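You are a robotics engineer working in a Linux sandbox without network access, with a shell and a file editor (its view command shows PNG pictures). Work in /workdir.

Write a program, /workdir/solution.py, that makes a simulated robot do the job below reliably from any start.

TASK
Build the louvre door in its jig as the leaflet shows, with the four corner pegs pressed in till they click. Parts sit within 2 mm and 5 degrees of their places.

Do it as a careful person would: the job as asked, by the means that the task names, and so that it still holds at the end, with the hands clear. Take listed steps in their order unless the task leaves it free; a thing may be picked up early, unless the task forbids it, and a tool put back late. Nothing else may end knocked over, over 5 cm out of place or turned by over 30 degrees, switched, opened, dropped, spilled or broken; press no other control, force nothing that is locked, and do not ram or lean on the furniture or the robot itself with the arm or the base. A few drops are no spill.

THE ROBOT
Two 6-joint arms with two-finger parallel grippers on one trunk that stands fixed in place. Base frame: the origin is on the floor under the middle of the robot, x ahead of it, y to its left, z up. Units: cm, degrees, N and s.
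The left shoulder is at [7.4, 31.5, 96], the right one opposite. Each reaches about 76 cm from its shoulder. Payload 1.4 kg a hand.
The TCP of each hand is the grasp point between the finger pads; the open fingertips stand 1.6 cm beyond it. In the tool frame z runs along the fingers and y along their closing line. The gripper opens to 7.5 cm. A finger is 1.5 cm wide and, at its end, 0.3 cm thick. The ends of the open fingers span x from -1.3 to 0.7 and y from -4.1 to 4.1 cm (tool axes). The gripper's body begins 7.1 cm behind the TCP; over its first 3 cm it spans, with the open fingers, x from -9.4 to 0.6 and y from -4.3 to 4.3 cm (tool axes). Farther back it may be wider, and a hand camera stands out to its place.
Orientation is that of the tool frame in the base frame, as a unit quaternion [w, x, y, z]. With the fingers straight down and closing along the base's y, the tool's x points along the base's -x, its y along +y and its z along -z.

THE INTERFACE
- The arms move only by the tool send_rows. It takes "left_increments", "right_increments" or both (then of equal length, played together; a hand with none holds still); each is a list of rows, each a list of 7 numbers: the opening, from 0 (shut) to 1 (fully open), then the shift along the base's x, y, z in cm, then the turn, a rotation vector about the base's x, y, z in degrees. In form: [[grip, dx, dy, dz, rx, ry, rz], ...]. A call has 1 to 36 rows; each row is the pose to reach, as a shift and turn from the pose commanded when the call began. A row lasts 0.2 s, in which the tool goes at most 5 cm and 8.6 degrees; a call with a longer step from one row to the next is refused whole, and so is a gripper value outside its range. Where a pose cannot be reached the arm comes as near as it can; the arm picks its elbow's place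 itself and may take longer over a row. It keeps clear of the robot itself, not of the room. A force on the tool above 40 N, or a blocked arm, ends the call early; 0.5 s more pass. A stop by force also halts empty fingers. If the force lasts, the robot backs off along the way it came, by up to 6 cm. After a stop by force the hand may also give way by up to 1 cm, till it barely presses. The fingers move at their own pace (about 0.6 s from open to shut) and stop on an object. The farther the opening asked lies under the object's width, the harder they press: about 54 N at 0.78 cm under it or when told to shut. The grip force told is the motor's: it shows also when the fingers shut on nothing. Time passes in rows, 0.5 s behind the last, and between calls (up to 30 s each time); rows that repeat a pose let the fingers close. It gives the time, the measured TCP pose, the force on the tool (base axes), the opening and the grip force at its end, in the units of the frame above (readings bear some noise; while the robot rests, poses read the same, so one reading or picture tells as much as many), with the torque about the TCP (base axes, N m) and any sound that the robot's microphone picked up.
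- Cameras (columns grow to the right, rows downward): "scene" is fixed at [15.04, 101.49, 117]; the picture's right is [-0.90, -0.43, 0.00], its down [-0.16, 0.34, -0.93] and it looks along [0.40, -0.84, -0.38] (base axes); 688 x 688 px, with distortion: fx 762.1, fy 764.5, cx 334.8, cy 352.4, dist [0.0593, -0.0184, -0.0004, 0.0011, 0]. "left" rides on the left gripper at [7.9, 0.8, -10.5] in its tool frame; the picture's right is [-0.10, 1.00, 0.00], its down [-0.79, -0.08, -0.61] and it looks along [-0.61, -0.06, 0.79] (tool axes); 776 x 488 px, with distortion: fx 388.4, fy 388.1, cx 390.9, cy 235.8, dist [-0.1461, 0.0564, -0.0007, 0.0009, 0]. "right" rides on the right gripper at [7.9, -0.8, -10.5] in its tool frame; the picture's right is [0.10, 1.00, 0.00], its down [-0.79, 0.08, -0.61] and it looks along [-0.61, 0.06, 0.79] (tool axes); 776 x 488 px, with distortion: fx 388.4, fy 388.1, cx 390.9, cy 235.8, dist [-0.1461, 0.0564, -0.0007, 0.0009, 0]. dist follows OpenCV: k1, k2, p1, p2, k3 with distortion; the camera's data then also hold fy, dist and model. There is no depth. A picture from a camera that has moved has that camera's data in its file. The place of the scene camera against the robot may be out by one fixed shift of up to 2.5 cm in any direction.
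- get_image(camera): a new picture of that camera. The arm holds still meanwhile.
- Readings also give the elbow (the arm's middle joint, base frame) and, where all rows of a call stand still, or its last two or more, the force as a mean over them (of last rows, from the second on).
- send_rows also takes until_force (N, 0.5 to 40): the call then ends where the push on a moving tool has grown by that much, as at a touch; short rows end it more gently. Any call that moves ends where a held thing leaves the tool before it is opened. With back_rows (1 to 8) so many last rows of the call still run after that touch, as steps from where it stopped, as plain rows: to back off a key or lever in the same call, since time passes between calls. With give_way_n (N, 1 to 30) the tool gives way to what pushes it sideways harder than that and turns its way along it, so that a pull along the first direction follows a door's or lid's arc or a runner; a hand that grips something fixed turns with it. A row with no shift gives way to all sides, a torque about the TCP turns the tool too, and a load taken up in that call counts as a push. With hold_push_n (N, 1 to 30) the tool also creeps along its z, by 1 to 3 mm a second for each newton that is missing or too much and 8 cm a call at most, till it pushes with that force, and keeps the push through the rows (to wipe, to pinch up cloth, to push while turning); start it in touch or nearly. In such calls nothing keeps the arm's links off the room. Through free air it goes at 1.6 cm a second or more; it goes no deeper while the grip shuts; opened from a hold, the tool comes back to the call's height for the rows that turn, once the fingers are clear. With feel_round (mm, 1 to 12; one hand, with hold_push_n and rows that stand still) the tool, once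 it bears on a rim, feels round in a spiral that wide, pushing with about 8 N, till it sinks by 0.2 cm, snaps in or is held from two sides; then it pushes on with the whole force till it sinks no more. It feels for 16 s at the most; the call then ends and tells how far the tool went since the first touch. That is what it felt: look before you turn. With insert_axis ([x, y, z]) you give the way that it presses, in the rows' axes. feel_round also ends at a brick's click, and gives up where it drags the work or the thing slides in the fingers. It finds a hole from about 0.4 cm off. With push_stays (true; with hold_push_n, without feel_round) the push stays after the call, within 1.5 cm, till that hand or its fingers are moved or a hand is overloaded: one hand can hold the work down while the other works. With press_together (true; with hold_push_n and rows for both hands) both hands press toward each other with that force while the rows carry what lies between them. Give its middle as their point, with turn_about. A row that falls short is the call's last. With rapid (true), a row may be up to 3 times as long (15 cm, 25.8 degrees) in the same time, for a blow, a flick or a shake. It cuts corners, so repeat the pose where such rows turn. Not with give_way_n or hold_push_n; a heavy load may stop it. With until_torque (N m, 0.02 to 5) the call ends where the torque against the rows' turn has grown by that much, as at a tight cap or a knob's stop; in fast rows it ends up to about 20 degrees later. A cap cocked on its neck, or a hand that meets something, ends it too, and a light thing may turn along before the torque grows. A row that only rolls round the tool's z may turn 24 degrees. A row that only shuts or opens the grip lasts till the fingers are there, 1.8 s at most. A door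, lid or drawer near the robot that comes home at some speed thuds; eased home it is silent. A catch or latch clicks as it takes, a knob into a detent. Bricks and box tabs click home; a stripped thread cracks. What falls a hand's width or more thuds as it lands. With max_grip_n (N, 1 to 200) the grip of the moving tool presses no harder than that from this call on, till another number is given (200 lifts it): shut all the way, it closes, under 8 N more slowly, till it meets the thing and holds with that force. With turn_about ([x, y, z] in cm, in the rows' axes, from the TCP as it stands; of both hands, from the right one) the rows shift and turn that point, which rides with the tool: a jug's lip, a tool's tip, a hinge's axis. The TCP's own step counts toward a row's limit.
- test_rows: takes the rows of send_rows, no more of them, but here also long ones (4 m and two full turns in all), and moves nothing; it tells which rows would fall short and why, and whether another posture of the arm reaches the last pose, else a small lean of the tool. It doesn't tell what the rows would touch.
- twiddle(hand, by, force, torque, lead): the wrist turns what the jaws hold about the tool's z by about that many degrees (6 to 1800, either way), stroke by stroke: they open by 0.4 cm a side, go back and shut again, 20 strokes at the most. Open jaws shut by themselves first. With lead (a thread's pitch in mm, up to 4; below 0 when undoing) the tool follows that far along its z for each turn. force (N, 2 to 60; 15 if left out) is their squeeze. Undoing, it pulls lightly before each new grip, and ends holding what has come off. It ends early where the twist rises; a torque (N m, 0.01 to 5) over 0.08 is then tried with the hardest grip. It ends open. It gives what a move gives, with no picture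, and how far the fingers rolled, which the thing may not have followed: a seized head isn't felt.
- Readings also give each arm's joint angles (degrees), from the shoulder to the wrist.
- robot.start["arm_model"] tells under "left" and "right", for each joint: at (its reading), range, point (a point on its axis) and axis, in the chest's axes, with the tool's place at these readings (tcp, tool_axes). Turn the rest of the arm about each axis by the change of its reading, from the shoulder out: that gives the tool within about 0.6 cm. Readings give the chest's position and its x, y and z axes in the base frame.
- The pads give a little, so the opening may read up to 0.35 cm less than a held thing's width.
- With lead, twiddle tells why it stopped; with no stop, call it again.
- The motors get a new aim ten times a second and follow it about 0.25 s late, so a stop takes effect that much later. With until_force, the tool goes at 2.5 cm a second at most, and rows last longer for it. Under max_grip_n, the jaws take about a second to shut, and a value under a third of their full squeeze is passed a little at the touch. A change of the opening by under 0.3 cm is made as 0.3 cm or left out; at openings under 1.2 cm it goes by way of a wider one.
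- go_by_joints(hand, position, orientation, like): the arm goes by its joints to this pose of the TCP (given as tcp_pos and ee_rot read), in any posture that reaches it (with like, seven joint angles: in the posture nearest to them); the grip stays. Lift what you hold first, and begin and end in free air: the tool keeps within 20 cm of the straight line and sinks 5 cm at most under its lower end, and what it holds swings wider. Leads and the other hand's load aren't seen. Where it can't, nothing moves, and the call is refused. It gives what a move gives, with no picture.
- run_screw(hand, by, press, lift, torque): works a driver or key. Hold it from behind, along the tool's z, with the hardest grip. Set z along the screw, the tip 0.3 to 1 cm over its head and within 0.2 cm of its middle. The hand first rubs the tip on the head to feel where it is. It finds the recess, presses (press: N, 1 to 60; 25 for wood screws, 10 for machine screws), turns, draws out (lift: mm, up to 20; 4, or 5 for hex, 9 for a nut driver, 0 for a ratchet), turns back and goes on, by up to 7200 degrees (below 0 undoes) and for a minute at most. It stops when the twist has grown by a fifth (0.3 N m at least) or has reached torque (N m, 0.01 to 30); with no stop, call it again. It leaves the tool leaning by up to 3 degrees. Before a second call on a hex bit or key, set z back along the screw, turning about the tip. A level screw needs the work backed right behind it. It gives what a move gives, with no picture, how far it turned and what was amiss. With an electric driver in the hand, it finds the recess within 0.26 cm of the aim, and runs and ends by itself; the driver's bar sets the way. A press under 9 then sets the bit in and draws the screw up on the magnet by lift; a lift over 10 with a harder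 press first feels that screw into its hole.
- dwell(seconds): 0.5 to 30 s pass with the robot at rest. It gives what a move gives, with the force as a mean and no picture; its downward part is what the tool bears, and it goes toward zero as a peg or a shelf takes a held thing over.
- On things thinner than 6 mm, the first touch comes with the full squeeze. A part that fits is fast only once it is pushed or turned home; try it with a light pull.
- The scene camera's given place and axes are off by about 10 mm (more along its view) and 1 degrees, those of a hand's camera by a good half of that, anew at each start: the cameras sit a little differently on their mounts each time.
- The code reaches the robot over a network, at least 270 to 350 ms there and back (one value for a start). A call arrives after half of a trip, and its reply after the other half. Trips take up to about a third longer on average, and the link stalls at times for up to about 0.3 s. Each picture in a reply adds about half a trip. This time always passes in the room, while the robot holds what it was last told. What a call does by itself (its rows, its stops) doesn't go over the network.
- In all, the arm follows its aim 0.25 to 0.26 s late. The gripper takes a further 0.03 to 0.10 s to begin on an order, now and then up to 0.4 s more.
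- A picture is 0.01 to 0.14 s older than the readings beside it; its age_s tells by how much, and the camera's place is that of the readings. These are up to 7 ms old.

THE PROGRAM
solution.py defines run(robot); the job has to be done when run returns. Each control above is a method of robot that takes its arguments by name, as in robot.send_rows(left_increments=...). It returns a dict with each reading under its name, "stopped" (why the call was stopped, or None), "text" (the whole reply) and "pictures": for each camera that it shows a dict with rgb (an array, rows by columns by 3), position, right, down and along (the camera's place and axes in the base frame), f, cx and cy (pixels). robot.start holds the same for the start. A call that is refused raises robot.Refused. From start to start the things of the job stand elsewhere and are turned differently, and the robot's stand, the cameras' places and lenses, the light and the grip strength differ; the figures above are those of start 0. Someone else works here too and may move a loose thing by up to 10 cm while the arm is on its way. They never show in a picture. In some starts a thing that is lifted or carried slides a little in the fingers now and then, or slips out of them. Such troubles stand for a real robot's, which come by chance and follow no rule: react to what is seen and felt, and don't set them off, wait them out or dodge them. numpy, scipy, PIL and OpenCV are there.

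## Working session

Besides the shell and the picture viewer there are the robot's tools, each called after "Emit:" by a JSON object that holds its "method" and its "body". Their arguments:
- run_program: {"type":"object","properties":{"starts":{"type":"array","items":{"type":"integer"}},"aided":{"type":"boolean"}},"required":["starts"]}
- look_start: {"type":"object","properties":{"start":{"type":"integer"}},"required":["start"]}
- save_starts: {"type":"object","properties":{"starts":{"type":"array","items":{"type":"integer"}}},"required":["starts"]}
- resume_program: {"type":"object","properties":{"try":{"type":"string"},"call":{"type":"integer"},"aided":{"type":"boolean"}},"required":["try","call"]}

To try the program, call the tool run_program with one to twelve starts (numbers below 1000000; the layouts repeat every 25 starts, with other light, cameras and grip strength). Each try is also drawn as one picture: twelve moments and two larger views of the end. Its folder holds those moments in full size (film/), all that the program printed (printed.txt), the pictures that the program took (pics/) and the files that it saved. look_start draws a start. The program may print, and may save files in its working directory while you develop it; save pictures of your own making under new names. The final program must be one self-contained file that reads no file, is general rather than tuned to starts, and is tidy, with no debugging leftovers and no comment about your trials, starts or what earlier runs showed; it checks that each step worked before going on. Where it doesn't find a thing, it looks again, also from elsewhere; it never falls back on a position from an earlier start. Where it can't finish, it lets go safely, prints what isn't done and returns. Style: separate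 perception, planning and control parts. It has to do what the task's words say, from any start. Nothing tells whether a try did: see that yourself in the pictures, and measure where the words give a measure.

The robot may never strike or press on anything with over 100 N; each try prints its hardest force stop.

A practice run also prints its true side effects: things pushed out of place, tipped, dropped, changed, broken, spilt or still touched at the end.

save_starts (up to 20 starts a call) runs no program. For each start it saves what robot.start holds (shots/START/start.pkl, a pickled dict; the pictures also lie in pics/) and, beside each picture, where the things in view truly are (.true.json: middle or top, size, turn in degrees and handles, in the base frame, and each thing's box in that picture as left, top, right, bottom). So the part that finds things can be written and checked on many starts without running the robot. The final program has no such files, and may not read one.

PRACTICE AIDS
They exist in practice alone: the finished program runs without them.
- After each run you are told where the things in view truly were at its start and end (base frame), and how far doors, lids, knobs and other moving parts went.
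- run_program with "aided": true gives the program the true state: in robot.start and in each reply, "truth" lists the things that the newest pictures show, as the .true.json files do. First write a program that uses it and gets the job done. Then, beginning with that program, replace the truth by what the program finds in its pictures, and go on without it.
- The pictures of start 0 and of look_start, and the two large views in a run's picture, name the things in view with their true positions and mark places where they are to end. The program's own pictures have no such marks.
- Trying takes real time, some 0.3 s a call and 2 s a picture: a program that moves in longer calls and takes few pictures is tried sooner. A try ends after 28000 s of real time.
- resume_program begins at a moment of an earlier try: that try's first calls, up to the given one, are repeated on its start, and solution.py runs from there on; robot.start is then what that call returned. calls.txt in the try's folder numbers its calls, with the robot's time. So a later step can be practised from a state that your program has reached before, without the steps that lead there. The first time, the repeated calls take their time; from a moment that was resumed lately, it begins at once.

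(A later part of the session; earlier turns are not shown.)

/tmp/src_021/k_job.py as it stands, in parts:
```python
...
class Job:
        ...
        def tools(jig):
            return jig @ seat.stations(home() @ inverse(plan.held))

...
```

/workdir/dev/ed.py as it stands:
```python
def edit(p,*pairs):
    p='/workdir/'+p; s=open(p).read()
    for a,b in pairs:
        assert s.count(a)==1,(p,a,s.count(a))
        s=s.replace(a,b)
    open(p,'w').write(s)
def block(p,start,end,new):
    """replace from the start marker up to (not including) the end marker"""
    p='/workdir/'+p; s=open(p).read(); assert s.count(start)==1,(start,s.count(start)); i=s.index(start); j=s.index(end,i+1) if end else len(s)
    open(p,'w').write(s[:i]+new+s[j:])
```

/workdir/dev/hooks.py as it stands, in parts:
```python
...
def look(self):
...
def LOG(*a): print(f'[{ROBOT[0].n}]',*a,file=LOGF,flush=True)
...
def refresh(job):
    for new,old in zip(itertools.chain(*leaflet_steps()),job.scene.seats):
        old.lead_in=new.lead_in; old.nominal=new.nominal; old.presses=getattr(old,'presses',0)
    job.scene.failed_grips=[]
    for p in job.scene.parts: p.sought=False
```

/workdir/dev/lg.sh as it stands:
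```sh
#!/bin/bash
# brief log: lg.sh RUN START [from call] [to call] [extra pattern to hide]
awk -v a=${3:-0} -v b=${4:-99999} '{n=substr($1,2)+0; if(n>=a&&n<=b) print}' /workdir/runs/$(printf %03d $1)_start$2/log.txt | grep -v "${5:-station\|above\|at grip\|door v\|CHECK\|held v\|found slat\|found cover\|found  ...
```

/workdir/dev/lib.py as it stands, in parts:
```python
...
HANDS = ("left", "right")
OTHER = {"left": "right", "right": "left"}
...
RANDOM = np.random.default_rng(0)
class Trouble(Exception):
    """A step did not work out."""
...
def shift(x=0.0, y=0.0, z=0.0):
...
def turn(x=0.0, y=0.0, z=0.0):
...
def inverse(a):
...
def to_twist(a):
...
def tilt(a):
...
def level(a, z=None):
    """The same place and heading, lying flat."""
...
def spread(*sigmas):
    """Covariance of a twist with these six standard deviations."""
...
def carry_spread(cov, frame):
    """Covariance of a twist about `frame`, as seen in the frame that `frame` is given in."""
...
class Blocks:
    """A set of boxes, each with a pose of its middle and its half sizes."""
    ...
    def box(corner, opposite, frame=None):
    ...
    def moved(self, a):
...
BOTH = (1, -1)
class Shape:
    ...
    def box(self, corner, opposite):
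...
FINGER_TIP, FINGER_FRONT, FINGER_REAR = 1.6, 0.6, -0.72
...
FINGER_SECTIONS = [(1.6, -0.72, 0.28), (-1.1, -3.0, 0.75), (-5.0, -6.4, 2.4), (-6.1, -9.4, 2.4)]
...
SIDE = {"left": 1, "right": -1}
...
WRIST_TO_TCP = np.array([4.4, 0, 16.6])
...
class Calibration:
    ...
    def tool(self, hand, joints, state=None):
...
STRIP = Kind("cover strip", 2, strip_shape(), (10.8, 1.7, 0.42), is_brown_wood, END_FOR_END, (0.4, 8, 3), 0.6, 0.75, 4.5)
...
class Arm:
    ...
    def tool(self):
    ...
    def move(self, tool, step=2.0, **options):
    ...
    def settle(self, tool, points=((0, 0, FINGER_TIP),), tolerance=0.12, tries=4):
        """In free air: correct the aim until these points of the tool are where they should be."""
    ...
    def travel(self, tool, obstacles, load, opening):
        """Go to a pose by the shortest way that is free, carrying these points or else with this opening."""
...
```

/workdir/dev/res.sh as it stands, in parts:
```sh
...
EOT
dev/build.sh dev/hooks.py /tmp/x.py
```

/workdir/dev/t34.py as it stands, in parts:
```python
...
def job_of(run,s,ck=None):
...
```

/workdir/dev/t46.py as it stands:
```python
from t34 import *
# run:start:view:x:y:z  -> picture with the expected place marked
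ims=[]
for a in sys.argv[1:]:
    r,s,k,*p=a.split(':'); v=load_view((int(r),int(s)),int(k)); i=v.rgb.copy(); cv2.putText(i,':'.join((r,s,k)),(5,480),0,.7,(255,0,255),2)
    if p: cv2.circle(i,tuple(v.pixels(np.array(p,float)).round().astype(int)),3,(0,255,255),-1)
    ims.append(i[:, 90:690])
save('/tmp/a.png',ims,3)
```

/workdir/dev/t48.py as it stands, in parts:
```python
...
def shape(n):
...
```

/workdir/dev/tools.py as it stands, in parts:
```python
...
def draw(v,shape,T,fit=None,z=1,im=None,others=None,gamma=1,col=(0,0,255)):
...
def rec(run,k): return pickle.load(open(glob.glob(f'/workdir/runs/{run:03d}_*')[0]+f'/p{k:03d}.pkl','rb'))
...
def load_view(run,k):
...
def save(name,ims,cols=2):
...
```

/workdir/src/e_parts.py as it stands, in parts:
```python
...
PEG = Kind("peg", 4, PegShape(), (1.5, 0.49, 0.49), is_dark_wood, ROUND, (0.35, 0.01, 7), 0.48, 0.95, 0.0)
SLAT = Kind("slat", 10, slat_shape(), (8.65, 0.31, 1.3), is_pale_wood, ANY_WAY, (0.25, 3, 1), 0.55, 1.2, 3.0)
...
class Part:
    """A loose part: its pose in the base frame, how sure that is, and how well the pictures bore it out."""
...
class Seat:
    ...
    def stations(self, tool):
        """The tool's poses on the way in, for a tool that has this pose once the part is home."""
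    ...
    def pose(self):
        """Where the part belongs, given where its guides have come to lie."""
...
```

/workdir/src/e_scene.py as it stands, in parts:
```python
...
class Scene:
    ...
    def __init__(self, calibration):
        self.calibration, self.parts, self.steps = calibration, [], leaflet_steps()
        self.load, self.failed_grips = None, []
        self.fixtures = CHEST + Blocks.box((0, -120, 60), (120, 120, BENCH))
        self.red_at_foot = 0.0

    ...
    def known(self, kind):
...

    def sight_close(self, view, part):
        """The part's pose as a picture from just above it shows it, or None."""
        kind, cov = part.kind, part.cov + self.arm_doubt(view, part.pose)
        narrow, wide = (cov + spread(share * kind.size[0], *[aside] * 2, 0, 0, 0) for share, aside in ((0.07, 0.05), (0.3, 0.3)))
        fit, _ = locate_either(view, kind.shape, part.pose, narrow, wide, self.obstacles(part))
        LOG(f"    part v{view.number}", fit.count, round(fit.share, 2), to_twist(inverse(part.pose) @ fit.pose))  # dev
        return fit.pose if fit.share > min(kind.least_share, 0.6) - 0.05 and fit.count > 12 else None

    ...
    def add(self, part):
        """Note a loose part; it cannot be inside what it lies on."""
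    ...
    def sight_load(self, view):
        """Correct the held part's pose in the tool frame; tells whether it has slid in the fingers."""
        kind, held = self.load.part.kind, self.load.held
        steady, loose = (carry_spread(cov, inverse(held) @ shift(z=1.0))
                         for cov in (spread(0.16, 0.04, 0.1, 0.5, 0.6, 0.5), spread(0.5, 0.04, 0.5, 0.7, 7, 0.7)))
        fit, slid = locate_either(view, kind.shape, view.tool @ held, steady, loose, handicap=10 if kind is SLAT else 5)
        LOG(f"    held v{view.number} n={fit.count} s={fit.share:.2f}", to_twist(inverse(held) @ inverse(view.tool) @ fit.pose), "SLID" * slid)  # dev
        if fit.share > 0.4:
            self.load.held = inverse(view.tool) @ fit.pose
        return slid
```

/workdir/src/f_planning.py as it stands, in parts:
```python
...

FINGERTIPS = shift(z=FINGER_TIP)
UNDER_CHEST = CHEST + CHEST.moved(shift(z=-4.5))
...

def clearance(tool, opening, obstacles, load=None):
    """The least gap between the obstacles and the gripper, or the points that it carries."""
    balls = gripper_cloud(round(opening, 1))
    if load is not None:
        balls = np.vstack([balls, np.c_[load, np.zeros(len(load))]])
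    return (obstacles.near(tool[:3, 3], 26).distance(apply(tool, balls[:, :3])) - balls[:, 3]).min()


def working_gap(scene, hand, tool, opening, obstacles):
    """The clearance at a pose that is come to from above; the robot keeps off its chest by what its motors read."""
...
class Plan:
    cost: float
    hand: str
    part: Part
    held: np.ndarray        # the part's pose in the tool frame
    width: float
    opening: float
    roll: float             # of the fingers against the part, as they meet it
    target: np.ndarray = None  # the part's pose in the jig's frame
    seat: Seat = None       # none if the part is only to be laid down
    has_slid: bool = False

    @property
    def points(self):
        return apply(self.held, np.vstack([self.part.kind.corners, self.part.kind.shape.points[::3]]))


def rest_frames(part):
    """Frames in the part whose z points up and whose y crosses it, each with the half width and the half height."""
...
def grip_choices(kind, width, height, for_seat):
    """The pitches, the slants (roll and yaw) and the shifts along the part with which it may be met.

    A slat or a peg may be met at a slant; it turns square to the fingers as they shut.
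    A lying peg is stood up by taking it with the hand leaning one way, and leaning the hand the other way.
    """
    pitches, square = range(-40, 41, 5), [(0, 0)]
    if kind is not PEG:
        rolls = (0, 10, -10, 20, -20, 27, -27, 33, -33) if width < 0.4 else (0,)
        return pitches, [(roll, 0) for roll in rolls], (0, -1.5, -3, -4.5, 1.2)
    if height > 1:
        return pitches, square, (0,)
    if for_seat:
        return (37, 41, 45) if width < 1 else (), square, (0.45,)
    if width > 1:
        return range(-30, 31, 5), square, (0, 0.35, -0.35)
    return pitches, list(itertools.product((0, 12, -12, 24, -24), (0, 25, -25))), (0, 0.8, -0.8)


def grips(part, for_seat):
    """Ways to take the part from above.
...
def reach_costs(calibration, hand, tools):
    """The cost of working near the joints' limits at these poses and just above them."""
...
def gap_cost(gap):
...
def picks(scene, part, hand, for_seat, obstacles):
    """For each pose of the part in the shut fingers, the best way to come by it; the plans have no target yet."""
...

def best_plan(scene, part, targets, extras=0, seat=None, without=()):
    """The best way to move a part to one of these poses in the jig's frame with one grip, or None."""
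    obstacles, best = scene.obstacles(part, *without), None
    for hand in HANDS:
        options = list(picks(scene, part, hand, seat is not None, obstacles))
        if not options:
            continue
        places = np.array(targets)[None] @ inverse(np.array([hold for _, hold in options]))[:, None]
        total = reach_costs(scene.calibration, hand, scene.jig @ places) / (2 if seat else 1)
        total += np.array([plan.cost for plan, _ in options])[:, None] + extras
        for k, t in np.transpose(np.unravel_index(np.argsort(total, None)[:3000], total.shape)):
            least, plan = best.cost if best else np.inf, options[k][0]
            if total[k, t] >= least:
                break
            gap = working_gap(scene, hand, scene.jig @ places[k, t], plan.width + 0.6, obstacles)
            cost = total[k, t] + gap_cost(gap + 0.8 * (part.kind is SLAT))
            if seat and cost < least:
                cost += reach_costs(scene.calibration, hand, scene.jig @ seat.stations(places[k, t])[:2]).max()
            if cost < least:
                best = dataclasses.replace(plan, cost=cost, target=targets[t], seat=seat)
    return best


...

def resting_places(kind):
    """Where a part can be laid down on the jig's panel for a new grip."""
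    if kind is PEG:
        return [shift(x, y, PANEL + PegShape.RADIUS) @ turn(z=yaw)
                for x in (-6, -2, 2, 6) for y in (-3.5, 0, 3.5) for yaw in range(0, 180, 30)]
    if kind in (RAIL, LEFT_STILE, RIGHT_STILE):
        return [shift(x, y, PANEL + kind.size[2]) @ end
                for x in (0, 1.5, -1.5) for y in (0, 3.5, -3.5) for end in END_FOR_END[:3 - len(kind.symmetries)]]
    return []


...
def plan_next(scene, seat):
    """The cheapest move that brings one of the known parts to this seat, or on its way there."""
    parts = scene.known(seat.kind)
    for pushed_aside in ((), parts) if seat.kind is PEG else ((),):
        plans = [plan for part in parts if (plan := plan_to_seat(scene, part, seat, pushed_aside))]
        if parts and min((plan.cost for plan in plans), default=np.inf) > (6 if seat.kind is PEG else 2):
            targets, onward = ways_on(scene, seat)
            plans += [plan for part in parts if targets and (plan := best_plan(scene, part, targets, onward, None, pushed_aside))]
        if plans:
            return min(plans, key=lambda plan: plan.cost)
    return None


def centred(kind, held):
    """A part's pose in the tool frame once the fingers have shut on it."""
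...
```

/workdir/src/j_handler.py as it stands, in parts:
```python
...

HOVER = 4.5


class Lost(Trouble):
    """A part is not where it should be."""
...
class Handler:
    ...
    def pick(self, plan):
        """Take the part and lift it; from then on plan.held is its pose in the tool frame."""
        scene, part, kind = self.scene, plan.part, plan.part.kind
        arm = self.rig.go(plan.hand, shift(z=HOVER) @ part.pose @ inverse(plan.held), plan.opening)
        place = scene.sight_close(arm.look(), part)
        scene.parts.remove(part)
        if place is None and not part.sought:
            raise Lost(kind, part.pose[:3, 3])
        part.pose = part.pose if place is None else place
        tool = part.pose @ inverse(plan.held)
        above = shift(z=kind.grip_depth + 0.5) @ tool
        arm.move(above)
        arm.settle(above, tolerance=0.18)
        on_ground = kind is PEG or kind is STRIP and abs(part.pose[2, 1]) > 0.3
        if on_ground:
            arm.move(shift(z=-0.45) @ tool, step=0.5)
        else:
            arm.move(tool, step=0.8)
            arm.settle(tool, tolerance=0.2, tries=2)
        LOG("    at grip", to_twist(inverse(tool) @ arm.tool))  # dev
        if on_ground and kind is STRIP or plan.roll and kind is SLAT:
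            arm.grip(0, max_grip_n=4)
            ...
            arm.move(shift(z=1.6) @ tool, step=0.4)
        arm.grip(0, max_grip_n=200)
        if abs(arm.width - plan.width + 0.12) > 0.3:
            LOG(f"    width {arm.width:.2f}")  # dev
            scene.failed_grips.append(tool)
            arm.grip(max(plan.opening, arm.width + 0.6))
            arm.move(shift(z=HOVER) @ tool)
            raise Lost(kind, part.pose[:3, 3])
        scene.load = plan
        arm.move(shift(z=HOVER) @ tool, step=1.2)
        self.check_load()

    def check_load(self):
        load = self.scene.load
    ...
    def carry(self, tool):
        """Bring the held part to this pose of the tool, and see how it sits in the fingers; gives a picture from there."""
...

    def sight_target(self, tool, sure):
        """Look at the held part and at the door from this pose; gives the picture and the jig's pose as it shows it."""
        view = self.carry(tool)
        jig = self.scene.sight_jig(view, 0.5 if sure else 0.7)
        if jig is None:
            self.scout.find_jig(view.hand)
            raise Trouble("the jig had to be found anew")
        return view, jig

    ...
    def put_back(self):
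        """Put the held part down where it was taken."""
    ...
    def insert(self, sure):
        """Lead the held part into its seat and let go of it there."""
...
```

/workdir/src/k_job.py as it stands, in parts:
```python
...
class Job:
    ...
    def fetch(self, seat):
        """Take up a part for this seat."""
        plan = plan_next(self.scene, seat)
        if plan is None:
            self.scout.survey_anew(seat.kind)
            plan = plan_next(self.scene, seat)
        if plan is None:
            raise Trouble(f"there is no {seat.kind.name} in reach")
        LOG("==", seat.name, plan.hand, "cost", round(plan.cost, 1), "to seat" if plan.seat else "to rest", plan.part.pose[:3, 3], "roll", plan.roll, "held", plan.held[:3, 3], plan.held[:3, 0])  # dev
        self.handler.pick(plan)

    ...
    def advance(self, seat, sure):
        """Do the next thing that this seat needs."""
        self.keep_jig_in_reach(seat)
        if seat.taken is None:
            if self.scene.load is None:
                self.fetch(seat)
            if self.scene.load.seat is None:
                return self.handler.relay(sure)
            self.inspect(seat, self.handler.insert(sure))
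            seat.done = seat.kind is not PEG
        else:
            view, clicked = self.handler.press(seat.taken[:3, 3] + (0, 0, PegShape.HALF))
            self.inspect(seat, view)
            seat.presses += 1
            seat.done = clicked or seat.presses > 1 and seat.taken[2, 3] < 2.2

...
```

```bash
cd /workdir && dev/lg.sh 32 76 0 99999 "door v\|CHECK\|find jig\|station" | head -70
```

```text
[974] == right cover strip left cost 6.9 to seat [46.93 61.87 76.11] roll 0 held [-3.37 0.07 4.6 ] [-0.77 0. 0.64]
[976] either 54 0.87 51 0.82 gain -5 [-0.36 0.13 0.02 0.25 0.24 -0.61]
[976] part v0 54 0.87 [-0.36 0.12 0.02 0.33 0.22 -0.61]
[982] at grip [ 0.19 0.05 0.18 0.39 0.06 -0.5 ]
[983] light width 3.39 [ 0.31 0.22 0.21 0.27 -0.03 -0.41]
[989] either 22 0.55 24 0.60 gain 3 [ 0.1 -0.04 0.04 0.59 0.17 -0.67]
[989] held v2 n=22 s=0.55 [ 0.08 -0.01 0.05 0.21 0.11 -0.53] 
[993] above [ 0.02 0.12 1.85 -17.86 0.01 0.28]
[1005] either 24 0.59 31 0.72 gain 10 [ 0.02 0. -0.21 0.95 2.42 0.2 ]
[1005] held v5 n=31 s=0.72 [ 0.02 0. -0.21 0.95 2.42 0.2 ] SLID
[1007] above [ 0.02 0.15 1.74 -17.81 -0.01 0.03]
[1019] either 37 0.84 37 0.84 gain 0 [ 0. -0.03 -0.09 0.26 1.11 -0.14]
[1019] held v8 n=37 s=0.84 [ 0. -0.03 -0.09 0.22 1.09 -0.13] 
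[1029] laid v9 (32, 0.62, ([ 0.13, 0.24, 0.26, -0.16, -2.37, 3.15]))
[1029] found cover strip [46.65 62.28 76.06] yaw 10 tilt 43 share 0.52
[1029] TROUBLE the right cover strip does not go in
[1029] == right cover strip left cost 6.0 to seat [46.65 62.28 76.06] roll 0 held [-3.64 0.06 4.25] [-0.82 0. 0.57]
[1031] either 48 0.77 48 0.77 gain 0 [ 0.11 -0.1 -0.18 0.11 0.09 0.17]
[1031] part v10 48 0.77 [ 0.1 -0.1 -0.18 0.06 0.11 0.18]
[1035] at grip [ 0.08 0.12 0.19 0.32 -0. -0.24]
[1036] light width 3.43 [ 0.21 0.23 0.29 0.08 0.08 -0.58]
[1042] either 14 0.32 16 0.36 gain 3 [ 0.46 -0.01 -0.02 0.08 -0.79 -0.12]
[1042] held v12 n=14 s=0.32 [ 0.11 -0.03 0.12 0.06 -0.26 -0.16] 
[1045] above [ 0.01 -0.03 1.81 -17.94 0.02 0.01]
[1057] either 14 0.31 14 0.33 gain 1 [ 0.13 -0.02 0.15 0.16 0.2 -0.15]
[1057] held v15 n=14 s=0.31 [ 0.05 0. -0.05 0.05 0.22 -0.17] 
[1059] above [ 0.08 0.11 1.82 -18.08 -0.29 0.09]
[1071] either 14 0.33 13 0.32 gain -0 [ 0.03 -0.05 -0.03 0.07 2.27 -0.54]
[1071] held v18 n=14 s=0.33 [ 0.08 0.02 -0.07 -0.04 1.09 -0.01] 
[1078] laid v19 (49, 0.69, ([ 0.28, 0.12, 0.22, -0.09, -0.48, 0.45]))
[1078] found cover strip [46.97 62.37 75.99] yaw 10 tilt 43 share 0.68
[1078] TROUBLE the right cover strip does not go in
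[1078] == right cover strip left cost 6.4 to seat [46.97 62.37 75.99] roll 0 held [-3.65 0.05 4.24] [-0.82 -0. 0.57]
[1080] either 51 0.78 51 0.80 gain 1 [-0.03 0.04 -0.01 0.17 -0.17 0.1 ]
[1080] part v20 51 0.78 [ 0. 0.04 -0. 0.14 -0.11 0.08]
[1083] at grip [ 0.1 0.06 0.08 0.19 -0.16 -0.27]
[1084] light width 3.39 [ 0.18 0.07 0.34 0.06 -0.06 -0.27]
[1090] either 14 0.32 20 0.44 gain 9 [ 0.3 0.02 -0.02 0.33 -1.32 0.11]
[1090] held v22 n=20 s=0.44 [ 0.3 0.02 -0.02 0.33 -1.32 0.11] SLID
[1093] above [ -0.09 0.07 1.75 -17.78 0. 0.09]
[1102] RESULT right cover strip v23 (60, 0.92, ([ 0.1 , -0.05, 0.03, 0.36, -0.26, 0.02]), (0.09))
```

```bash
cd /workdir && dev/lg.sh 32 76 0 99999 "door v\|CHECK\|find jig\|either" | grep "station\|above" | cut -c1-60; cd dev; cat > t47.py <<'E'
from t34 import *
ims=[]
for k in (2,3,12,13):
    w=load_view((32,76),k); ims.append(w.rgb if w.rec['load'] is None else draw(w,STRIP.shape,w.tool@w.rec['load']))
save('/tmp/a.png',ims,2)
E
python3 t47.py
```

```text
[993] above [ 0.02 0.12 1.85 -17.86 0.01 0.28]
[994] station [ 0.22 -0.1 0.98 -18.54 -0.39 -0.22]
[995] station [ 0.32 0.28 1.08 -19.3 -0.78 -0.25]
[996] station [ 0.22 -0.1 1.03 -10.71 -0.56 -0.7 ]
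[997] station [ 0.55 -0.32 1.07 -1.4 -1.2 -0.24]
[998] station [ 1. -0.65 1.12 -1.64 -2.55 -0.16]
[1007] above [ 0.02 0.15 1.74 -17.81 -0.01 0.03]
[1008] station [ 0.26 -0.04 1.03 -18.38 -0.72 -0.09]
[1009] station [ 0.32 0.45 1.08 -19.09 -0.86 0.03]
[1010] station [ 0.17 -0. 0.97 -10.61 -0.48 -0.53]
[1011] station [ 0.19 -0.21 0.95 -0.86 -0.41 -0.42]
[1012] station [ 0.26 -0.13 0.96 -0.11 -1.45 -0.05]
[1045] above [ 0.01 -0.03 1.81 -17.94 0.02 0.01]
[1046] station [ 0.14 -0.22 0.92 -18.36 -0.49 -0.14]
[1047] station [ 0.24 0.15 1.01 -19.36 -0.77 -0.19]
[1048] station [ 0.08 -0.09 0.72 -10.91 -0.05 -0.19]
[1049] station [ 0.01 -0.33 0.67 -1.45 -0.24 -0.09]
[1050] station [ 0.02 -0.28 0.6 -0.96 -0.72 -0.08]
[1059] above [ 0.08 0.11 1.82 -18.08 -0.29 0.09]
[1060] station [ 0.32 -0.08 0.94 -18.67 -0.8 0.13]
[1061] station [ 0.43 0.27 1.01 -19.52 -1.18 -0.01]
[1062] station [ 0.38 0.08 0.87 -10.43 -0.69 -0.17]
[1063] station [ 0.34 -0.19 0.99 -0.68 -1.13 -0.23]
[1064] station [ 0.71 -0.48 0.97 -0.98 -2.22 -0.38]
[1093] above [ -0.09 0.07 1.75 -17.78 0. 0.09]
[1094] station [ 0.09 -0.08 0.82 -18.14 -0.39 0.09]
[1095] station [ 0.23 0.26 0.85 -19.18 -0.55 -0.32]
[1096] station [ 0.07 -0.08 0.76 -10.32 -0.29 -0.43]
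[1097] station [-0. -0.31 0.3 -1.07 -0.26 -0.13]
[1098] station [ 0.04 -0.27 0.24 -0.87 -0.37 0.05]
```

View /tmp/a.png

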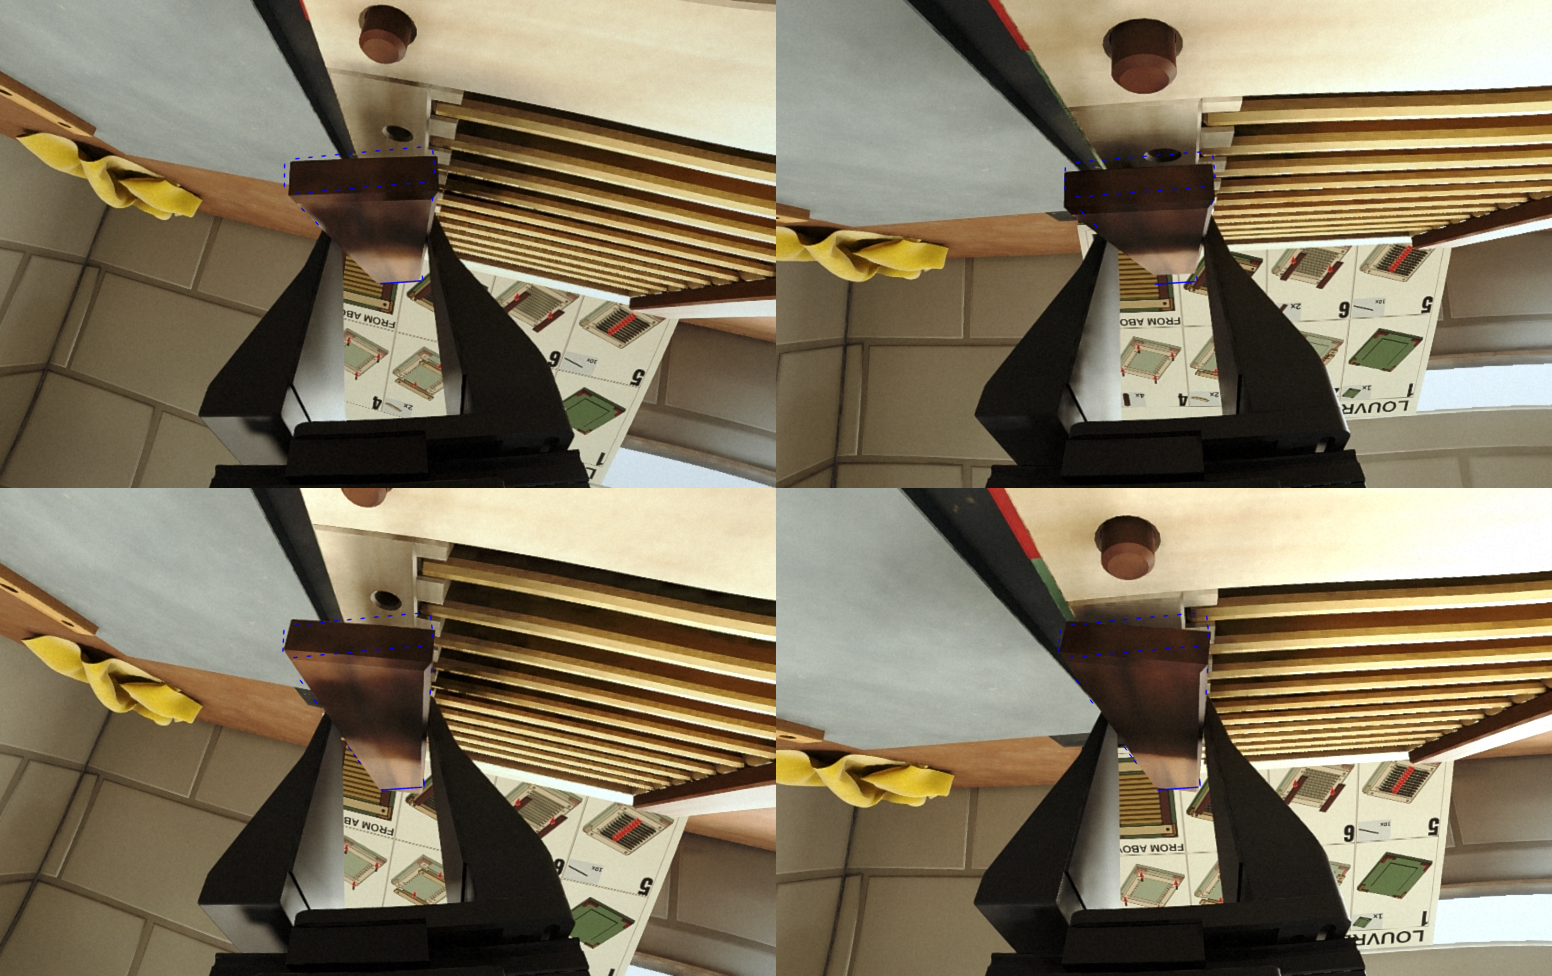

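```bash
cd /workdir && python3 - <<'E'
import sys; sys.path.insert(0,'dev')
from ed import *
edit('src/f_planning.py',
("""def clearance(tool,""",'''def gripper_blocks(opening):
    """Boxes that cover the gripper, its camera and the wrist, in the tool frame."""
    blocks = Blocks.box((-9.6, -4.8, -22), (1, 4.8, -6.1)) + Blocks.box((0, -2, -13.5), (10.5, 2, -9))
    along, rear, thick = np.array(FINGER_SECTIONS)[::-1].T
    for side, z in itertools.product(BOTH, np.arange(-6.1, 1, 1.1)):
        blocks += Blocks.box((np.interp(z, along, rear), side * opening / 2, z),
                             (FINGER_FRONT, side * (opening / 2 + np.interp(z, along, thick)), z + 1.1))
    return blocks


def clearance(tool,'''),
("""    target: np.ndarray = None  # the part's pose in the jig's frame
""","""    target: np.ndarray = None  # the part's pose in the jig's frame; none if it is to be handed over
"""),
("""        return pitches, [(roll, 0) for roll in rolls], (0, -1.5, -3, -4.5, 1.2)
""","""        flat_slat = kind is SLAT and width > 0.4
        return () if flat_slat and for_seat else pitches, [(roll, 0) for roll in rolls], (0, -1.5, -3, -4.5, 1.2)
"""))
block('src/f_planning.py','def best_plan(','def resting_places','''def best_delivery(scene, hand, options, targets, extras, seat, obstacles, limit=np.inf):
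    """The best of these ways to take a part, with the best of these poses in the jig's frame to bring it to; or None."""
    if not options:
        return None
    best, places = None, np.array(targets)[None] @ inverse(np.array([hold for _, hold in options]))[:, None]
    total = reach_costs(scene.calibration, hand, scene.jig @ places) / (2 if seat else 1)
    total += np.array([plan.cost for plan, _ in options])[:, None] + extras
    for k, t in np.transpose(np.unravel_index(np.argsort(total, None)[:3000], total.shape)):
        plan = options[k][0]
        if total[k, t] >= limit:
            break
        gap = working_gap(scene, hand, scene.jig @ places[k, t], plan.width + 0.6, obstacles)
        cost = total[k, t] + gap_cost(gap + 0.8 * (plan.part.kind is SLAT))
        if seat and cost < limit:
            cost += reach_costs(scene.calibration, hand, scene.jig @ seat.stations(places[k, t])[:2]).max()
        if cost < limit:
            best, limit = dataclasses.replace(plan, cost=cost, target=targets[t], seat=seat), cost
    return best


def best_plan(scene, part, targets, extras=0, seat=None, without=()):
    """The best way to move a part to one of these poses in the jig's frame with one grip, or None."""
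    obstacles, best = scene.obstacles(part, *without), None
    for hand in HANDS:
        options = list(picks(scene, part, hand, seat is not None, obstacles))
        best = best_delivery(scene, hand, options, targets, extras, seat, obstacles, best.cost if best else np.inf) or best
    return best


def plan_to_seat(scene, part, seat, without=()):
    """The camera comes very low when a lying peg is taken for its seat; only over the jig is that known to be safe.

    A strip that leans on its dowels can be held by a corner only.
    """
    risk = 12 * (part.kind is PEG and np.abs(inverse(scene.jig) @ part.pose)[:2, 3].max() > 14)
    risk += 10 * (part.kind is STRIP and tilt(part.pose) > 20)
    return best_plan(scene, part, seat.poses, risk, seat, without)


def meeting_costs(calibration, hand, tools):
    """The cost of meeting the other hand at these poses, from straight behind them and with the wrist on its own side."""
    room = np.minimum(calibration.room(hand, tools), calibration.room(hand, tools @ shift(z=-DRAW_BACK)))
    wrists = tools[:, :3, 3] - tools[:, :3, :3] @ WRIST_TO_TCP
    fine = (room > 6) & (wrists[:, 1] * SIDE[hand] > 7) & (wrists[:, 0] > 24) & (wrists[:, 2] > 92)
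    return np.where(fine, (np.maximum(25 - room, 0) / 12) ** 2 + (1 + tools[:, 2, 2]) / 2, np.inf)


def plan_hand_over(scene, load, seat):
    """The other hand's plan to take a held part over in the air and bring it to this seat, or None."""
    kind, taker, giver = load.part.kind, OTHER[load.hand], gripper_blocks(load.width + 1.6)
    places = np.tile(np.eye(4), (12000, 1, 1))
    places[:, :3, :3] = Rotation.random(len(places), random_state=0).as_matrix()
    places[:, :3, 3] = RANDOM.uniform((32, -5, 94), (44, 5, 100), (len(places), 3))
    giving = meeting_costs(scene.calibration, load.hand, places @ inverse(load.held))
    places, giving, options = places[giving < np.inf], giving[giving < np.inf], []
    for (grip, width, costs, _, _), same in itertools.product(grips(Part(kind, np.eye(4), None), True), kind.symmetries[::2]):
        hold = grip @ same
        gap = min(clearance(load.held @ inverse(hold) @ shift(z=-back), width + 1.8, giver) for back in (0, 2, HOVER))
        if costs[0] < 5 and gap > 0.5 and len(places):
            total = costs[0] + giving + meeting_costs(scene.calibration, taker, places @ inverse(hold)) + max(0, 1.5 - gap)
            options.append((Plan(total.min(), taker, Part(kind, places[total.argmin()], None), hold, width, width + 1.8, 0), hold))
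    return best_delivery(scene, taker, options, seat.poses, 0, seat, scene.obstacles(load.part))


def plans_by_hand_over(scene, part, seat):
    """Ways to take a part so that the other hand can take it over."""
    for hand in HANDS:
        options = sorted(picks(scene, part, hand, False, scene.obstacles(part)), key=lambda option: option[0].cost)
        for plan, hold in options[:12:4]:
            if onward := plan_hand_over(scene, dataclasses.replace(plan, held=hold), seat):
                yield dataclasses.replace(plan, cost=plan.cost + onward.cost + 3)
                break


def spare_place(scene, load):
    """A place to put down a part that has been handed over: where the first part lay."""
    kind = load.part.kind
    places = np.array([scene.vacant @ shift(x, 0, -kind.shape.points[:, 2].min()) @ turn(z=yaw) @ same
                       for x in (-5, 0, 5) for yaw in (0, 15, -15) for same in kind.symmetries])
    return places[np.argmin(reach_costs(scene.calibration, load.hand, places @ inverse(load.held)))]


''')
edit('src/f_planning.py',
("""        if plans:
            return min(plans""","""        if seat.kind is not PEG and min((plan.cost for plan in plans), default=np.inf) > 9:
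            plans += [plan for part in parts[:3] for plan in plans_by_hand_over(scene, part, seat)]
        if plans:
            return min(plans"""),
("FINGERTIPS = shift","HOVER, DRAW_BACK = 4.5, 10.0\nFINGERTIPS = shift"))
edit('src/e_parts.py',("""    @property
    def way_out(self):""","""    @property
    def poses(self):
        return [self.pose @ symmetry for symmetry in self.kind.symmetries]

    @property
    def way_out(self):"""))
edit('src/e_scene.py',
("self.load, self.failed_grips = None, []","self.load, self.vacant, self.failed_grips = None, None, []"),
("def sight_close(self, view, part):","def sight_close(self, view, part, others):"),
("narrow, wide, self.obstacles(part))","narrow, wide, others)"),
("""        steady, loose = (carry_spread(cov, inverse(held) @ shift(z=1.0))
                         for cov in (spread(0.16, 0.04, 0.1, 0.5, 0.6, 0.5), spread(0.5, 0.04, 0.5, 0.7, 7, 0.7)))
""","""        wobble = 3 if kind is STRIP else 0.7
        steady, loose = (carry_spread(cov, inverse(held) @ shift(z=1.0))
                         for cov in (spread(0.16, 0.04, 0.1, 0.5, 0.6, 0.5), spread(0.5, 0.04, 0.5, wobble, 7, wobble)))
"""))
edit('src/j_handler.py',
("HOVER = 4.5\n\n\n",""),
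("scene.sight_close(arm.look(), part)","scene.sight_close(arm.look(), part, scene.obstacles(part))"),
("on_ground = kind is PEG or kind is STRIP and abs(part.pose[2, 1]) > 0.3","on_ground = kind is PEG or tilt(part.pose) > 20"),
("""        scene.load = plan
        arm.move(shift(z=HOVER) @ tool, step=1.2)
""","""        scene.load = plan
        if scene.vacant is None:
            scene.vacant = level(part.pose, part.pose[2, 3] - kind.size[2])
        arm.move(shift(z=HOVER) @ tool, step=1.2)
"""),
("""    def sight_target(self""",'''    def hand_over(self, seat):
        """Let the other hand take the held part, in a way that suits this seat."""
        scene, load = self.scene, self.scene.load
        plan = plan_hand_over(scene, load, seat)
        if plan is None:
            self.put_back()
            raise Trouble(f"the {seat.name} cannot be handed over")
        LOG("== hand over", round(plan.cost, 1), plan.part.pose[:3, 3], (plan.part.pose @ inverse(load.held))[:3, 2], (plan.part.pose @ inverse(plan.held))[:3, 2], "held", plan.held[:3, 3], plan.held[:3, 0])  # dev
        self.carry(plan.part.pose @ inverse(load.held))
        giver, taker = self.rig.arms[load.hand], self.rig.arms[plan.hand]
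        part = Part(seat.kind, giver.tool @ load.held, spread(0.7, 0.7, 0.7, 3, 3, 3))
        others, tool = gripper_blocks(load.width).moved(giver.tool), part.pose @ inverse(plan.held)
        self.rig.busy.add(plan.hand)
        taker.travel(tool @ shift(z=-DRAW_BACK), scene.obstacles() + others + part.blocks, None, plan.opening)
        for back in (HOVER + 2, HOVER - 1):
            taker.move(tool @ shift(z=-back))
            place = scene.sight_close(taker.look(), part, others.moved(part.pose @ inverse(giver.tool @ load.held)))
            if place is None:
                taker.move(tool @ shift(z=-DRAW_BACK))
                raise Trouble(f"the {seat.name} is not seen in the other hand")
            part.pose, part.cov, tool = place, spread(0.1, 0.1, 0.1, 1, 1, 1), place @ inverse(plan.held)
        taker.settle(tool @ shift(z=-2.2), tolerance=0.18)
        taker.move(tool, step=0.8)
        taker.settle(tool, tolerance=0.2, tries=2)
        plan.held = centred(seat.kind, inverse(taker.tool) @ part.pose)
        LOG("    at grip", to_twist(inverse(tool) @ taker.tool))  # dev
        taker.grip(0, max_grip_n=200)
        taken = abs(taker.width - plan.width + 0.12) < 0.3
        leaver = giver if taken else taker
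        leaver.grip(leaver.width + 1.6)
        leaver.move(leaver.tool @ shift(z=-DRAW_BACK))
        if not taken:
            raise Trouble(f"the other hand did not get hold of the {seat.name}")
        plan.part.pose, scene.load = spare_place(scene, plan), plan
        self.check_load()

    def sight_target(self'''))
edit('src/k_job.py',("""            if self.scene.load.seat is None:
""","""            if self.scene.load.target is None:
                return self.handler.hand_over(seat)
            if self.scene.load.seat is None:
"""),
('''"to seat" if plan.seat else "to rest"''','''"to seat" if plan.seat else "to hand" if plan.target is None else "to rest"'''))
edit('dev/hooks.py',("    job.scene.failed_grips=[]","    job.scene.failed_grips=[]; job.scene.vacant=getattr(job.scene,'vacant',shift(job.scout.first_jig[0,3],job.scout.first_jig[1,3]-19.5,74.9))"))
E
dev/res.sh 29 76 974 "pass"; python3 dev/chk.py; cd dev; cat > t52.py <<'E'
from t34 import *
def show(p): return p and f"{p.hand} {p.cost:.1f} seat {bool(p.seat)} target {p.target is not None} {p.held[:3,3]} {p.held[:3,0]}"
j=job_of(29,76,974); sc=j.scene; lib.refresh(j)
p=sc.known(STRIP)[0]
def go(seat):
    t=time.time(); pl=plan_next(sc,seat); print(show(pl),round(time.time()-t,1))
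    if pl and pl.target is None:
        q=plan_hand_over(sc,pl,seat); print('   ',show(q),q.part.pose[:3,3],q.part.pose[:3,0],(q.part.pose@inverse(pl.held))[:3,2],(q.part.pose@inverse(q.held))[:3,2], spare_place(sc,q)[:3,3])
go(sc.steps[4][1])
for yaw in (0,40,90):
    p.pose=shift(40,60,74.42)@turn(z=yaw)@turn(x=180); go(sc.steps[4][1])
sc.parts.remove(p); sc.steps[3][9].taken=None; sc.steps[4][0].taken=None
p=Part(SLAT,None,None); sc.parts.append(p)
for x,y,yaw in ((40,60,0),(40,35,90),(42,-10,30),(42,14,80)):
    p.pose=shift(x,y,75.2 if y!=14 else 79.8)@turn(z=yaw)@turn(x=90); go(sc.steps[3][9])
E
python3 t52.py
```

```text
left 13.1 seat False target False [-3.37  0.07  4.6 ] [-0.77  0.    0.64] 0.3
    right 4.8 seat True target True [-5.2   0.    3.94] [ 0.91 -0.   -0.42] [35.93 -3.81 96.68] [-0.24 -0.96 -0.13] [ 0.12 -0.59 -0.8 ] [ 0.43  0.44 -0.79] [36.44 -5.35 76.34]
left 11.6 seat False target False [-4.46  0.    0.94] [-1.   -0.   -0.09] 0.4
    right 5.2 seat True target True [-4.11 -0.    3.43] [ 0.91 -0.   -0.42] [39.67 -1.25 99.34] [-0.47 -0.15  0.87] [ 0.27 -0.96 -0.11] [-0.01  0.94 -0.33] [36.44 -5.35 76.34]
left 11.9 seat False target False [-4.46 -0.    0.94] [-1.   -0.   -0.09] 0.3
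    right 5.7 seat True target True [-4.11 -0.    3.43] [ 0.91 -0.   -0.42] [35.63 -2.28 99.64] [-0.85 -0.08  0.53] [ 0.16 -0.99 -0.04] [ 0.27  0.93 -0.23] [36.44 -5.35 76.34]
left 11.9 seat False target False [-4.46  0.    0.94] [-1.    0.   -0.09] 0.3
    right 6.0 seat True target True [-4.11 -0.    3.43] [ 0.91 -0.   -0.42] [39.73  2.75 97.76] [-0.45 -0.09  0.89] [ 0.31 -0.95 -0.04] [-0.06  0.91 -0.41] [36.44 -5.35 76.34]
left 7.3 seat False target False [-2.97  0.    1.12] [-1.   -0.   -0.09] 0.4
    right 4.2 seat True target True [-2.71  0.    2.91] [ 0.94 -0.   -0.34] [35.42 -2.11 95.69] [-0.91 -0.41 -0.05] [ 0.47 -0.77 -0.43] [ 0.18  0.53 -0.83] [36.44 -5.35 76.2 ]
left 6.6 seat False target False [-2.97  0.    1.12] [-1.    0.   -0.09] 0.7
    right 3.6 seat True target True [-2.71  0.    2.91] [ 0.94 -0.   -0.34] [33.95  4.08 95.37] [-0.81 -0.58  0.06] [ 0.45 -0.55 -0.7 ] [-0.14  0.71 -0.69] [36.44 -5.35 76.2 ]
right 10.7 seat False target False [-2.97  0.    1.12] [-1.   -0.   -0.09] 1.4
    left 5.0 seat True target True [-4.1   0.    2.53] [ 0.98 -0.   -0.17] [39.28 -0.54 97.96] [-0.72  0.62 -0.31] [ 0.75  0.54 -0.39] [ 0.05 -0.61 -0.79] [36.44 -5.35 76.2 ]
left 6.9 seat False target False [-3.01 -0.    1.63] [ 1.   -0.   -0.09] 1.1
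    right 3.3 seat True target True [-2.57  0.    3.19] [-0.91  0.    0.42] [37.88  2.82 95.89] [0.62 0.72 0.3 ] [ 0.61 -0.36 -0.71] [-0.1   0.87 -0.48] [36.44 -5.35 76.2 ]
```

Emit:
{"method": "resume_program", "body": {"try": "029_start76", "call": 974, "aided": true}}

```text
start 76: the program ran to its end; ended at 1783 s after 46 calls; force stops 0; side effects: none; picture: runs/033_start76/film.png
truly, at the start (base frame, cm): louvre jig middle [42.5, 14.0, 75.8], turned -90.0 degrees; left slotted stile middle [41.6, -4.7, 76.3], turned -87.0 degrees; lapped rail middle [39.5, -17.2, 76.3], turned -175.0 degrees; cover strip middle [48.2, 61.1, 75.7], turned 99.0 degrees; right slotted stile middle [41.9, -11.1, 76.3], turned -87.0 degrees; lapped rail middle [42.7, -24.0, 76.3], turned 3.0 degrees; cover strip middle [41.0, 53.3, 76.0], turned -92.0 degrees; louvre slat middle [26.7, 41.9, 76.4], turned -92.0 degrees; louvre slat middle [29.8, 41.8, 76.4], turned -92.0 degrees; louvre slat middle [32.9, 41.7, 76.4], turned -92.0 degrees; louvre slat middle [36.0, 41.6, 76.4], turned -92.0 degrees; louvre slat middle [39.1, 41.5, 76.4], turned -92.0 degrees; louvre slat middle [42.1, 41.4, 76.4], turned -92.0 degrees; louvre slat middle [45.2, 41.2, 76.4], turned -92.0 degrees; louvre slat middle [48.3, 41.1, 76.4], turned -92.0 degrees; louvre slat middle [51.4, 41.0, 76.4], turned -92.0 degrees
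truly, at the end (base frame, cm): louvre jig middle [42.5, 14.0, 75.8], turned -90.0 degrees; left slotted stile middle [42.5, 23.7, 78.0], turned -90.0 degrees; lapped rail middle [55.2, 14.0, 78.0], turned -90.0 degrees; cover strip middle [42.5, 4.3, 79.4], turned -90.0 degrees; right slotted stile middle [42.5, 4.3, 78.0], turned -90.0 degrees; lapped rail middle [29.8, 14.0, 78.0], turned 90.0 degrees; cover strip middle [42.6, 23.7, 79.4], turned -90.0 degrees; louvre slat middle [51.5, 13.9, 78.2], turned 90.0 degrees; louvre slat middle [49.5, 13.9, 78.2], turned 90.0 degrees; louvre slat middle [47.5, 14.0, 78.2], turned 90.0 degrees; louvre slat middle [45.5, 13.9, 78.2], turned 90.0 degrees; louvre slat middle [43.5, 13.9, 78.2], turned 90.0 degrees; louvre slat middle [41.5, 14.0, 78.2], turned 90.0 degrees; louvre slat middle [39.5, 14.0, 78.2], turned 90.0 degrees; louvre slat middle [37.5, 14.0, 78.2], turned 90.0 degrees; louvre slat middle [35.5, 14.0, 78.2], turned 90.0 degrees
```

```bash
cd /workdir && dev/lg.sh 33 76 0 99999 "CHECK\|find jig" | cut -c1-150; cd dev; python3 t46.py 33:76:2 33:76:3 33:76:4 33:76:6 33:76:7
```

```text
[974] == right cover strip left cost 13.1 to hand [46.93 61.87 76.11] roll 0 held [-3.37 0.07 4.6 ] [-0.77 0. 0.64]
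[976] either 50 0.81 52 0.84 gain 3 [-0.32 0.12 -0. 0.21 0.27 -0.59]
[976] part v0 50 0.81 [-0.33 0.12 -0. 0.31 0.24 -0.6 ]
[980] at grip [ 0.04 0.17 0.16 0.31 -0.16 0.02]
[981] light width 3.39 [ 0.13 0.27 0.3 0.21 -0.17 0.05]
[983] == hand over 4.8 [43.09 -4.62 95.69] [ 0.08 -0.65 -0.75] [ 0.32 0.39 -0.86] held [-5.2 0. 3.94] [ 0.91 -0. -0.42]
[987] either 26 0.63 34 0.85 gain 13 [ 0.2 -0.07 0.11 3.1 0.56 -0.92]
[987] held v2 n=34 s=0.85 [ 0.2 -0.07 0.11 3.1 0.56 -0.92] SLID
[990] either 61 0.75 61 0.75 gain 0 [-0.3 -0.07 -0.32 1.03 0.97 0.25]
[990] part v3 61 0.75 [-0.3 -0.07 -0.32 1.02 0.96 0.25]
[992] either 62 0.76 63 0.77 gain 2 [-0.02 0. 0.01 0.22 0.1 -0.14]
[992] part v4 62 0.76 [-0.02 0. 0.01 0.21 0.09 -0.13]
[994] at grip [ 0.03 -0.01 -0.01 -0.39 0.02 -0.05]
[1003] either 47 0.80 51 0.89 gain 8 [ 0.36 0.02 0.26 -0.81 -0.7 -0.21]
[1003] held v6 n=47 s=0.80 [ 0.05 -0.02 0.05 -0.41 -0.03 0.17] 
[1003] door v6 n=490 s=0.80 [ 0.12 0.25 -0.13 -0.04 -0. -0.21]
[1008] above [ 0.18 0.19 2.09 -17.52 -0.16 -0.03]
[1009] station [ 0.1 0.19 0.81 -17.57 -0.19 0.09]
[1010] station [ 0.13 0.63 0.71 -18.02 0.03 -0.15]
[1011] station [ 0.27 0.36 0.75 -9.54 -0.59 0.06]
[1012] station [ 0.33 0.07 0.63 0.02 -0.67 -0.01]
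[1013] station [ 0.27 0.08 0.13 0.1 -0.79 0.14]
[1017] door v7 n=793 s=0.82 [ 0.09 0.06 0. -0.27 0.22 -0.42]
[1017] RESULT right cover strip v7 (48, 0.86, ([-0.04, -0.1 , 0.19, -0.4 , 0.36, 0.11]), (0.26))
[1019] door v8 n=895 s=0.75 [-0.04 0.07 0.03 -0.04 0.02 -0.13]
[1019] RESULT right cover strip v8 (52, 0.84, ([-0.09, -0.05, 0.08, 0.2 , -0.12, 0.15]), (0.11))
```

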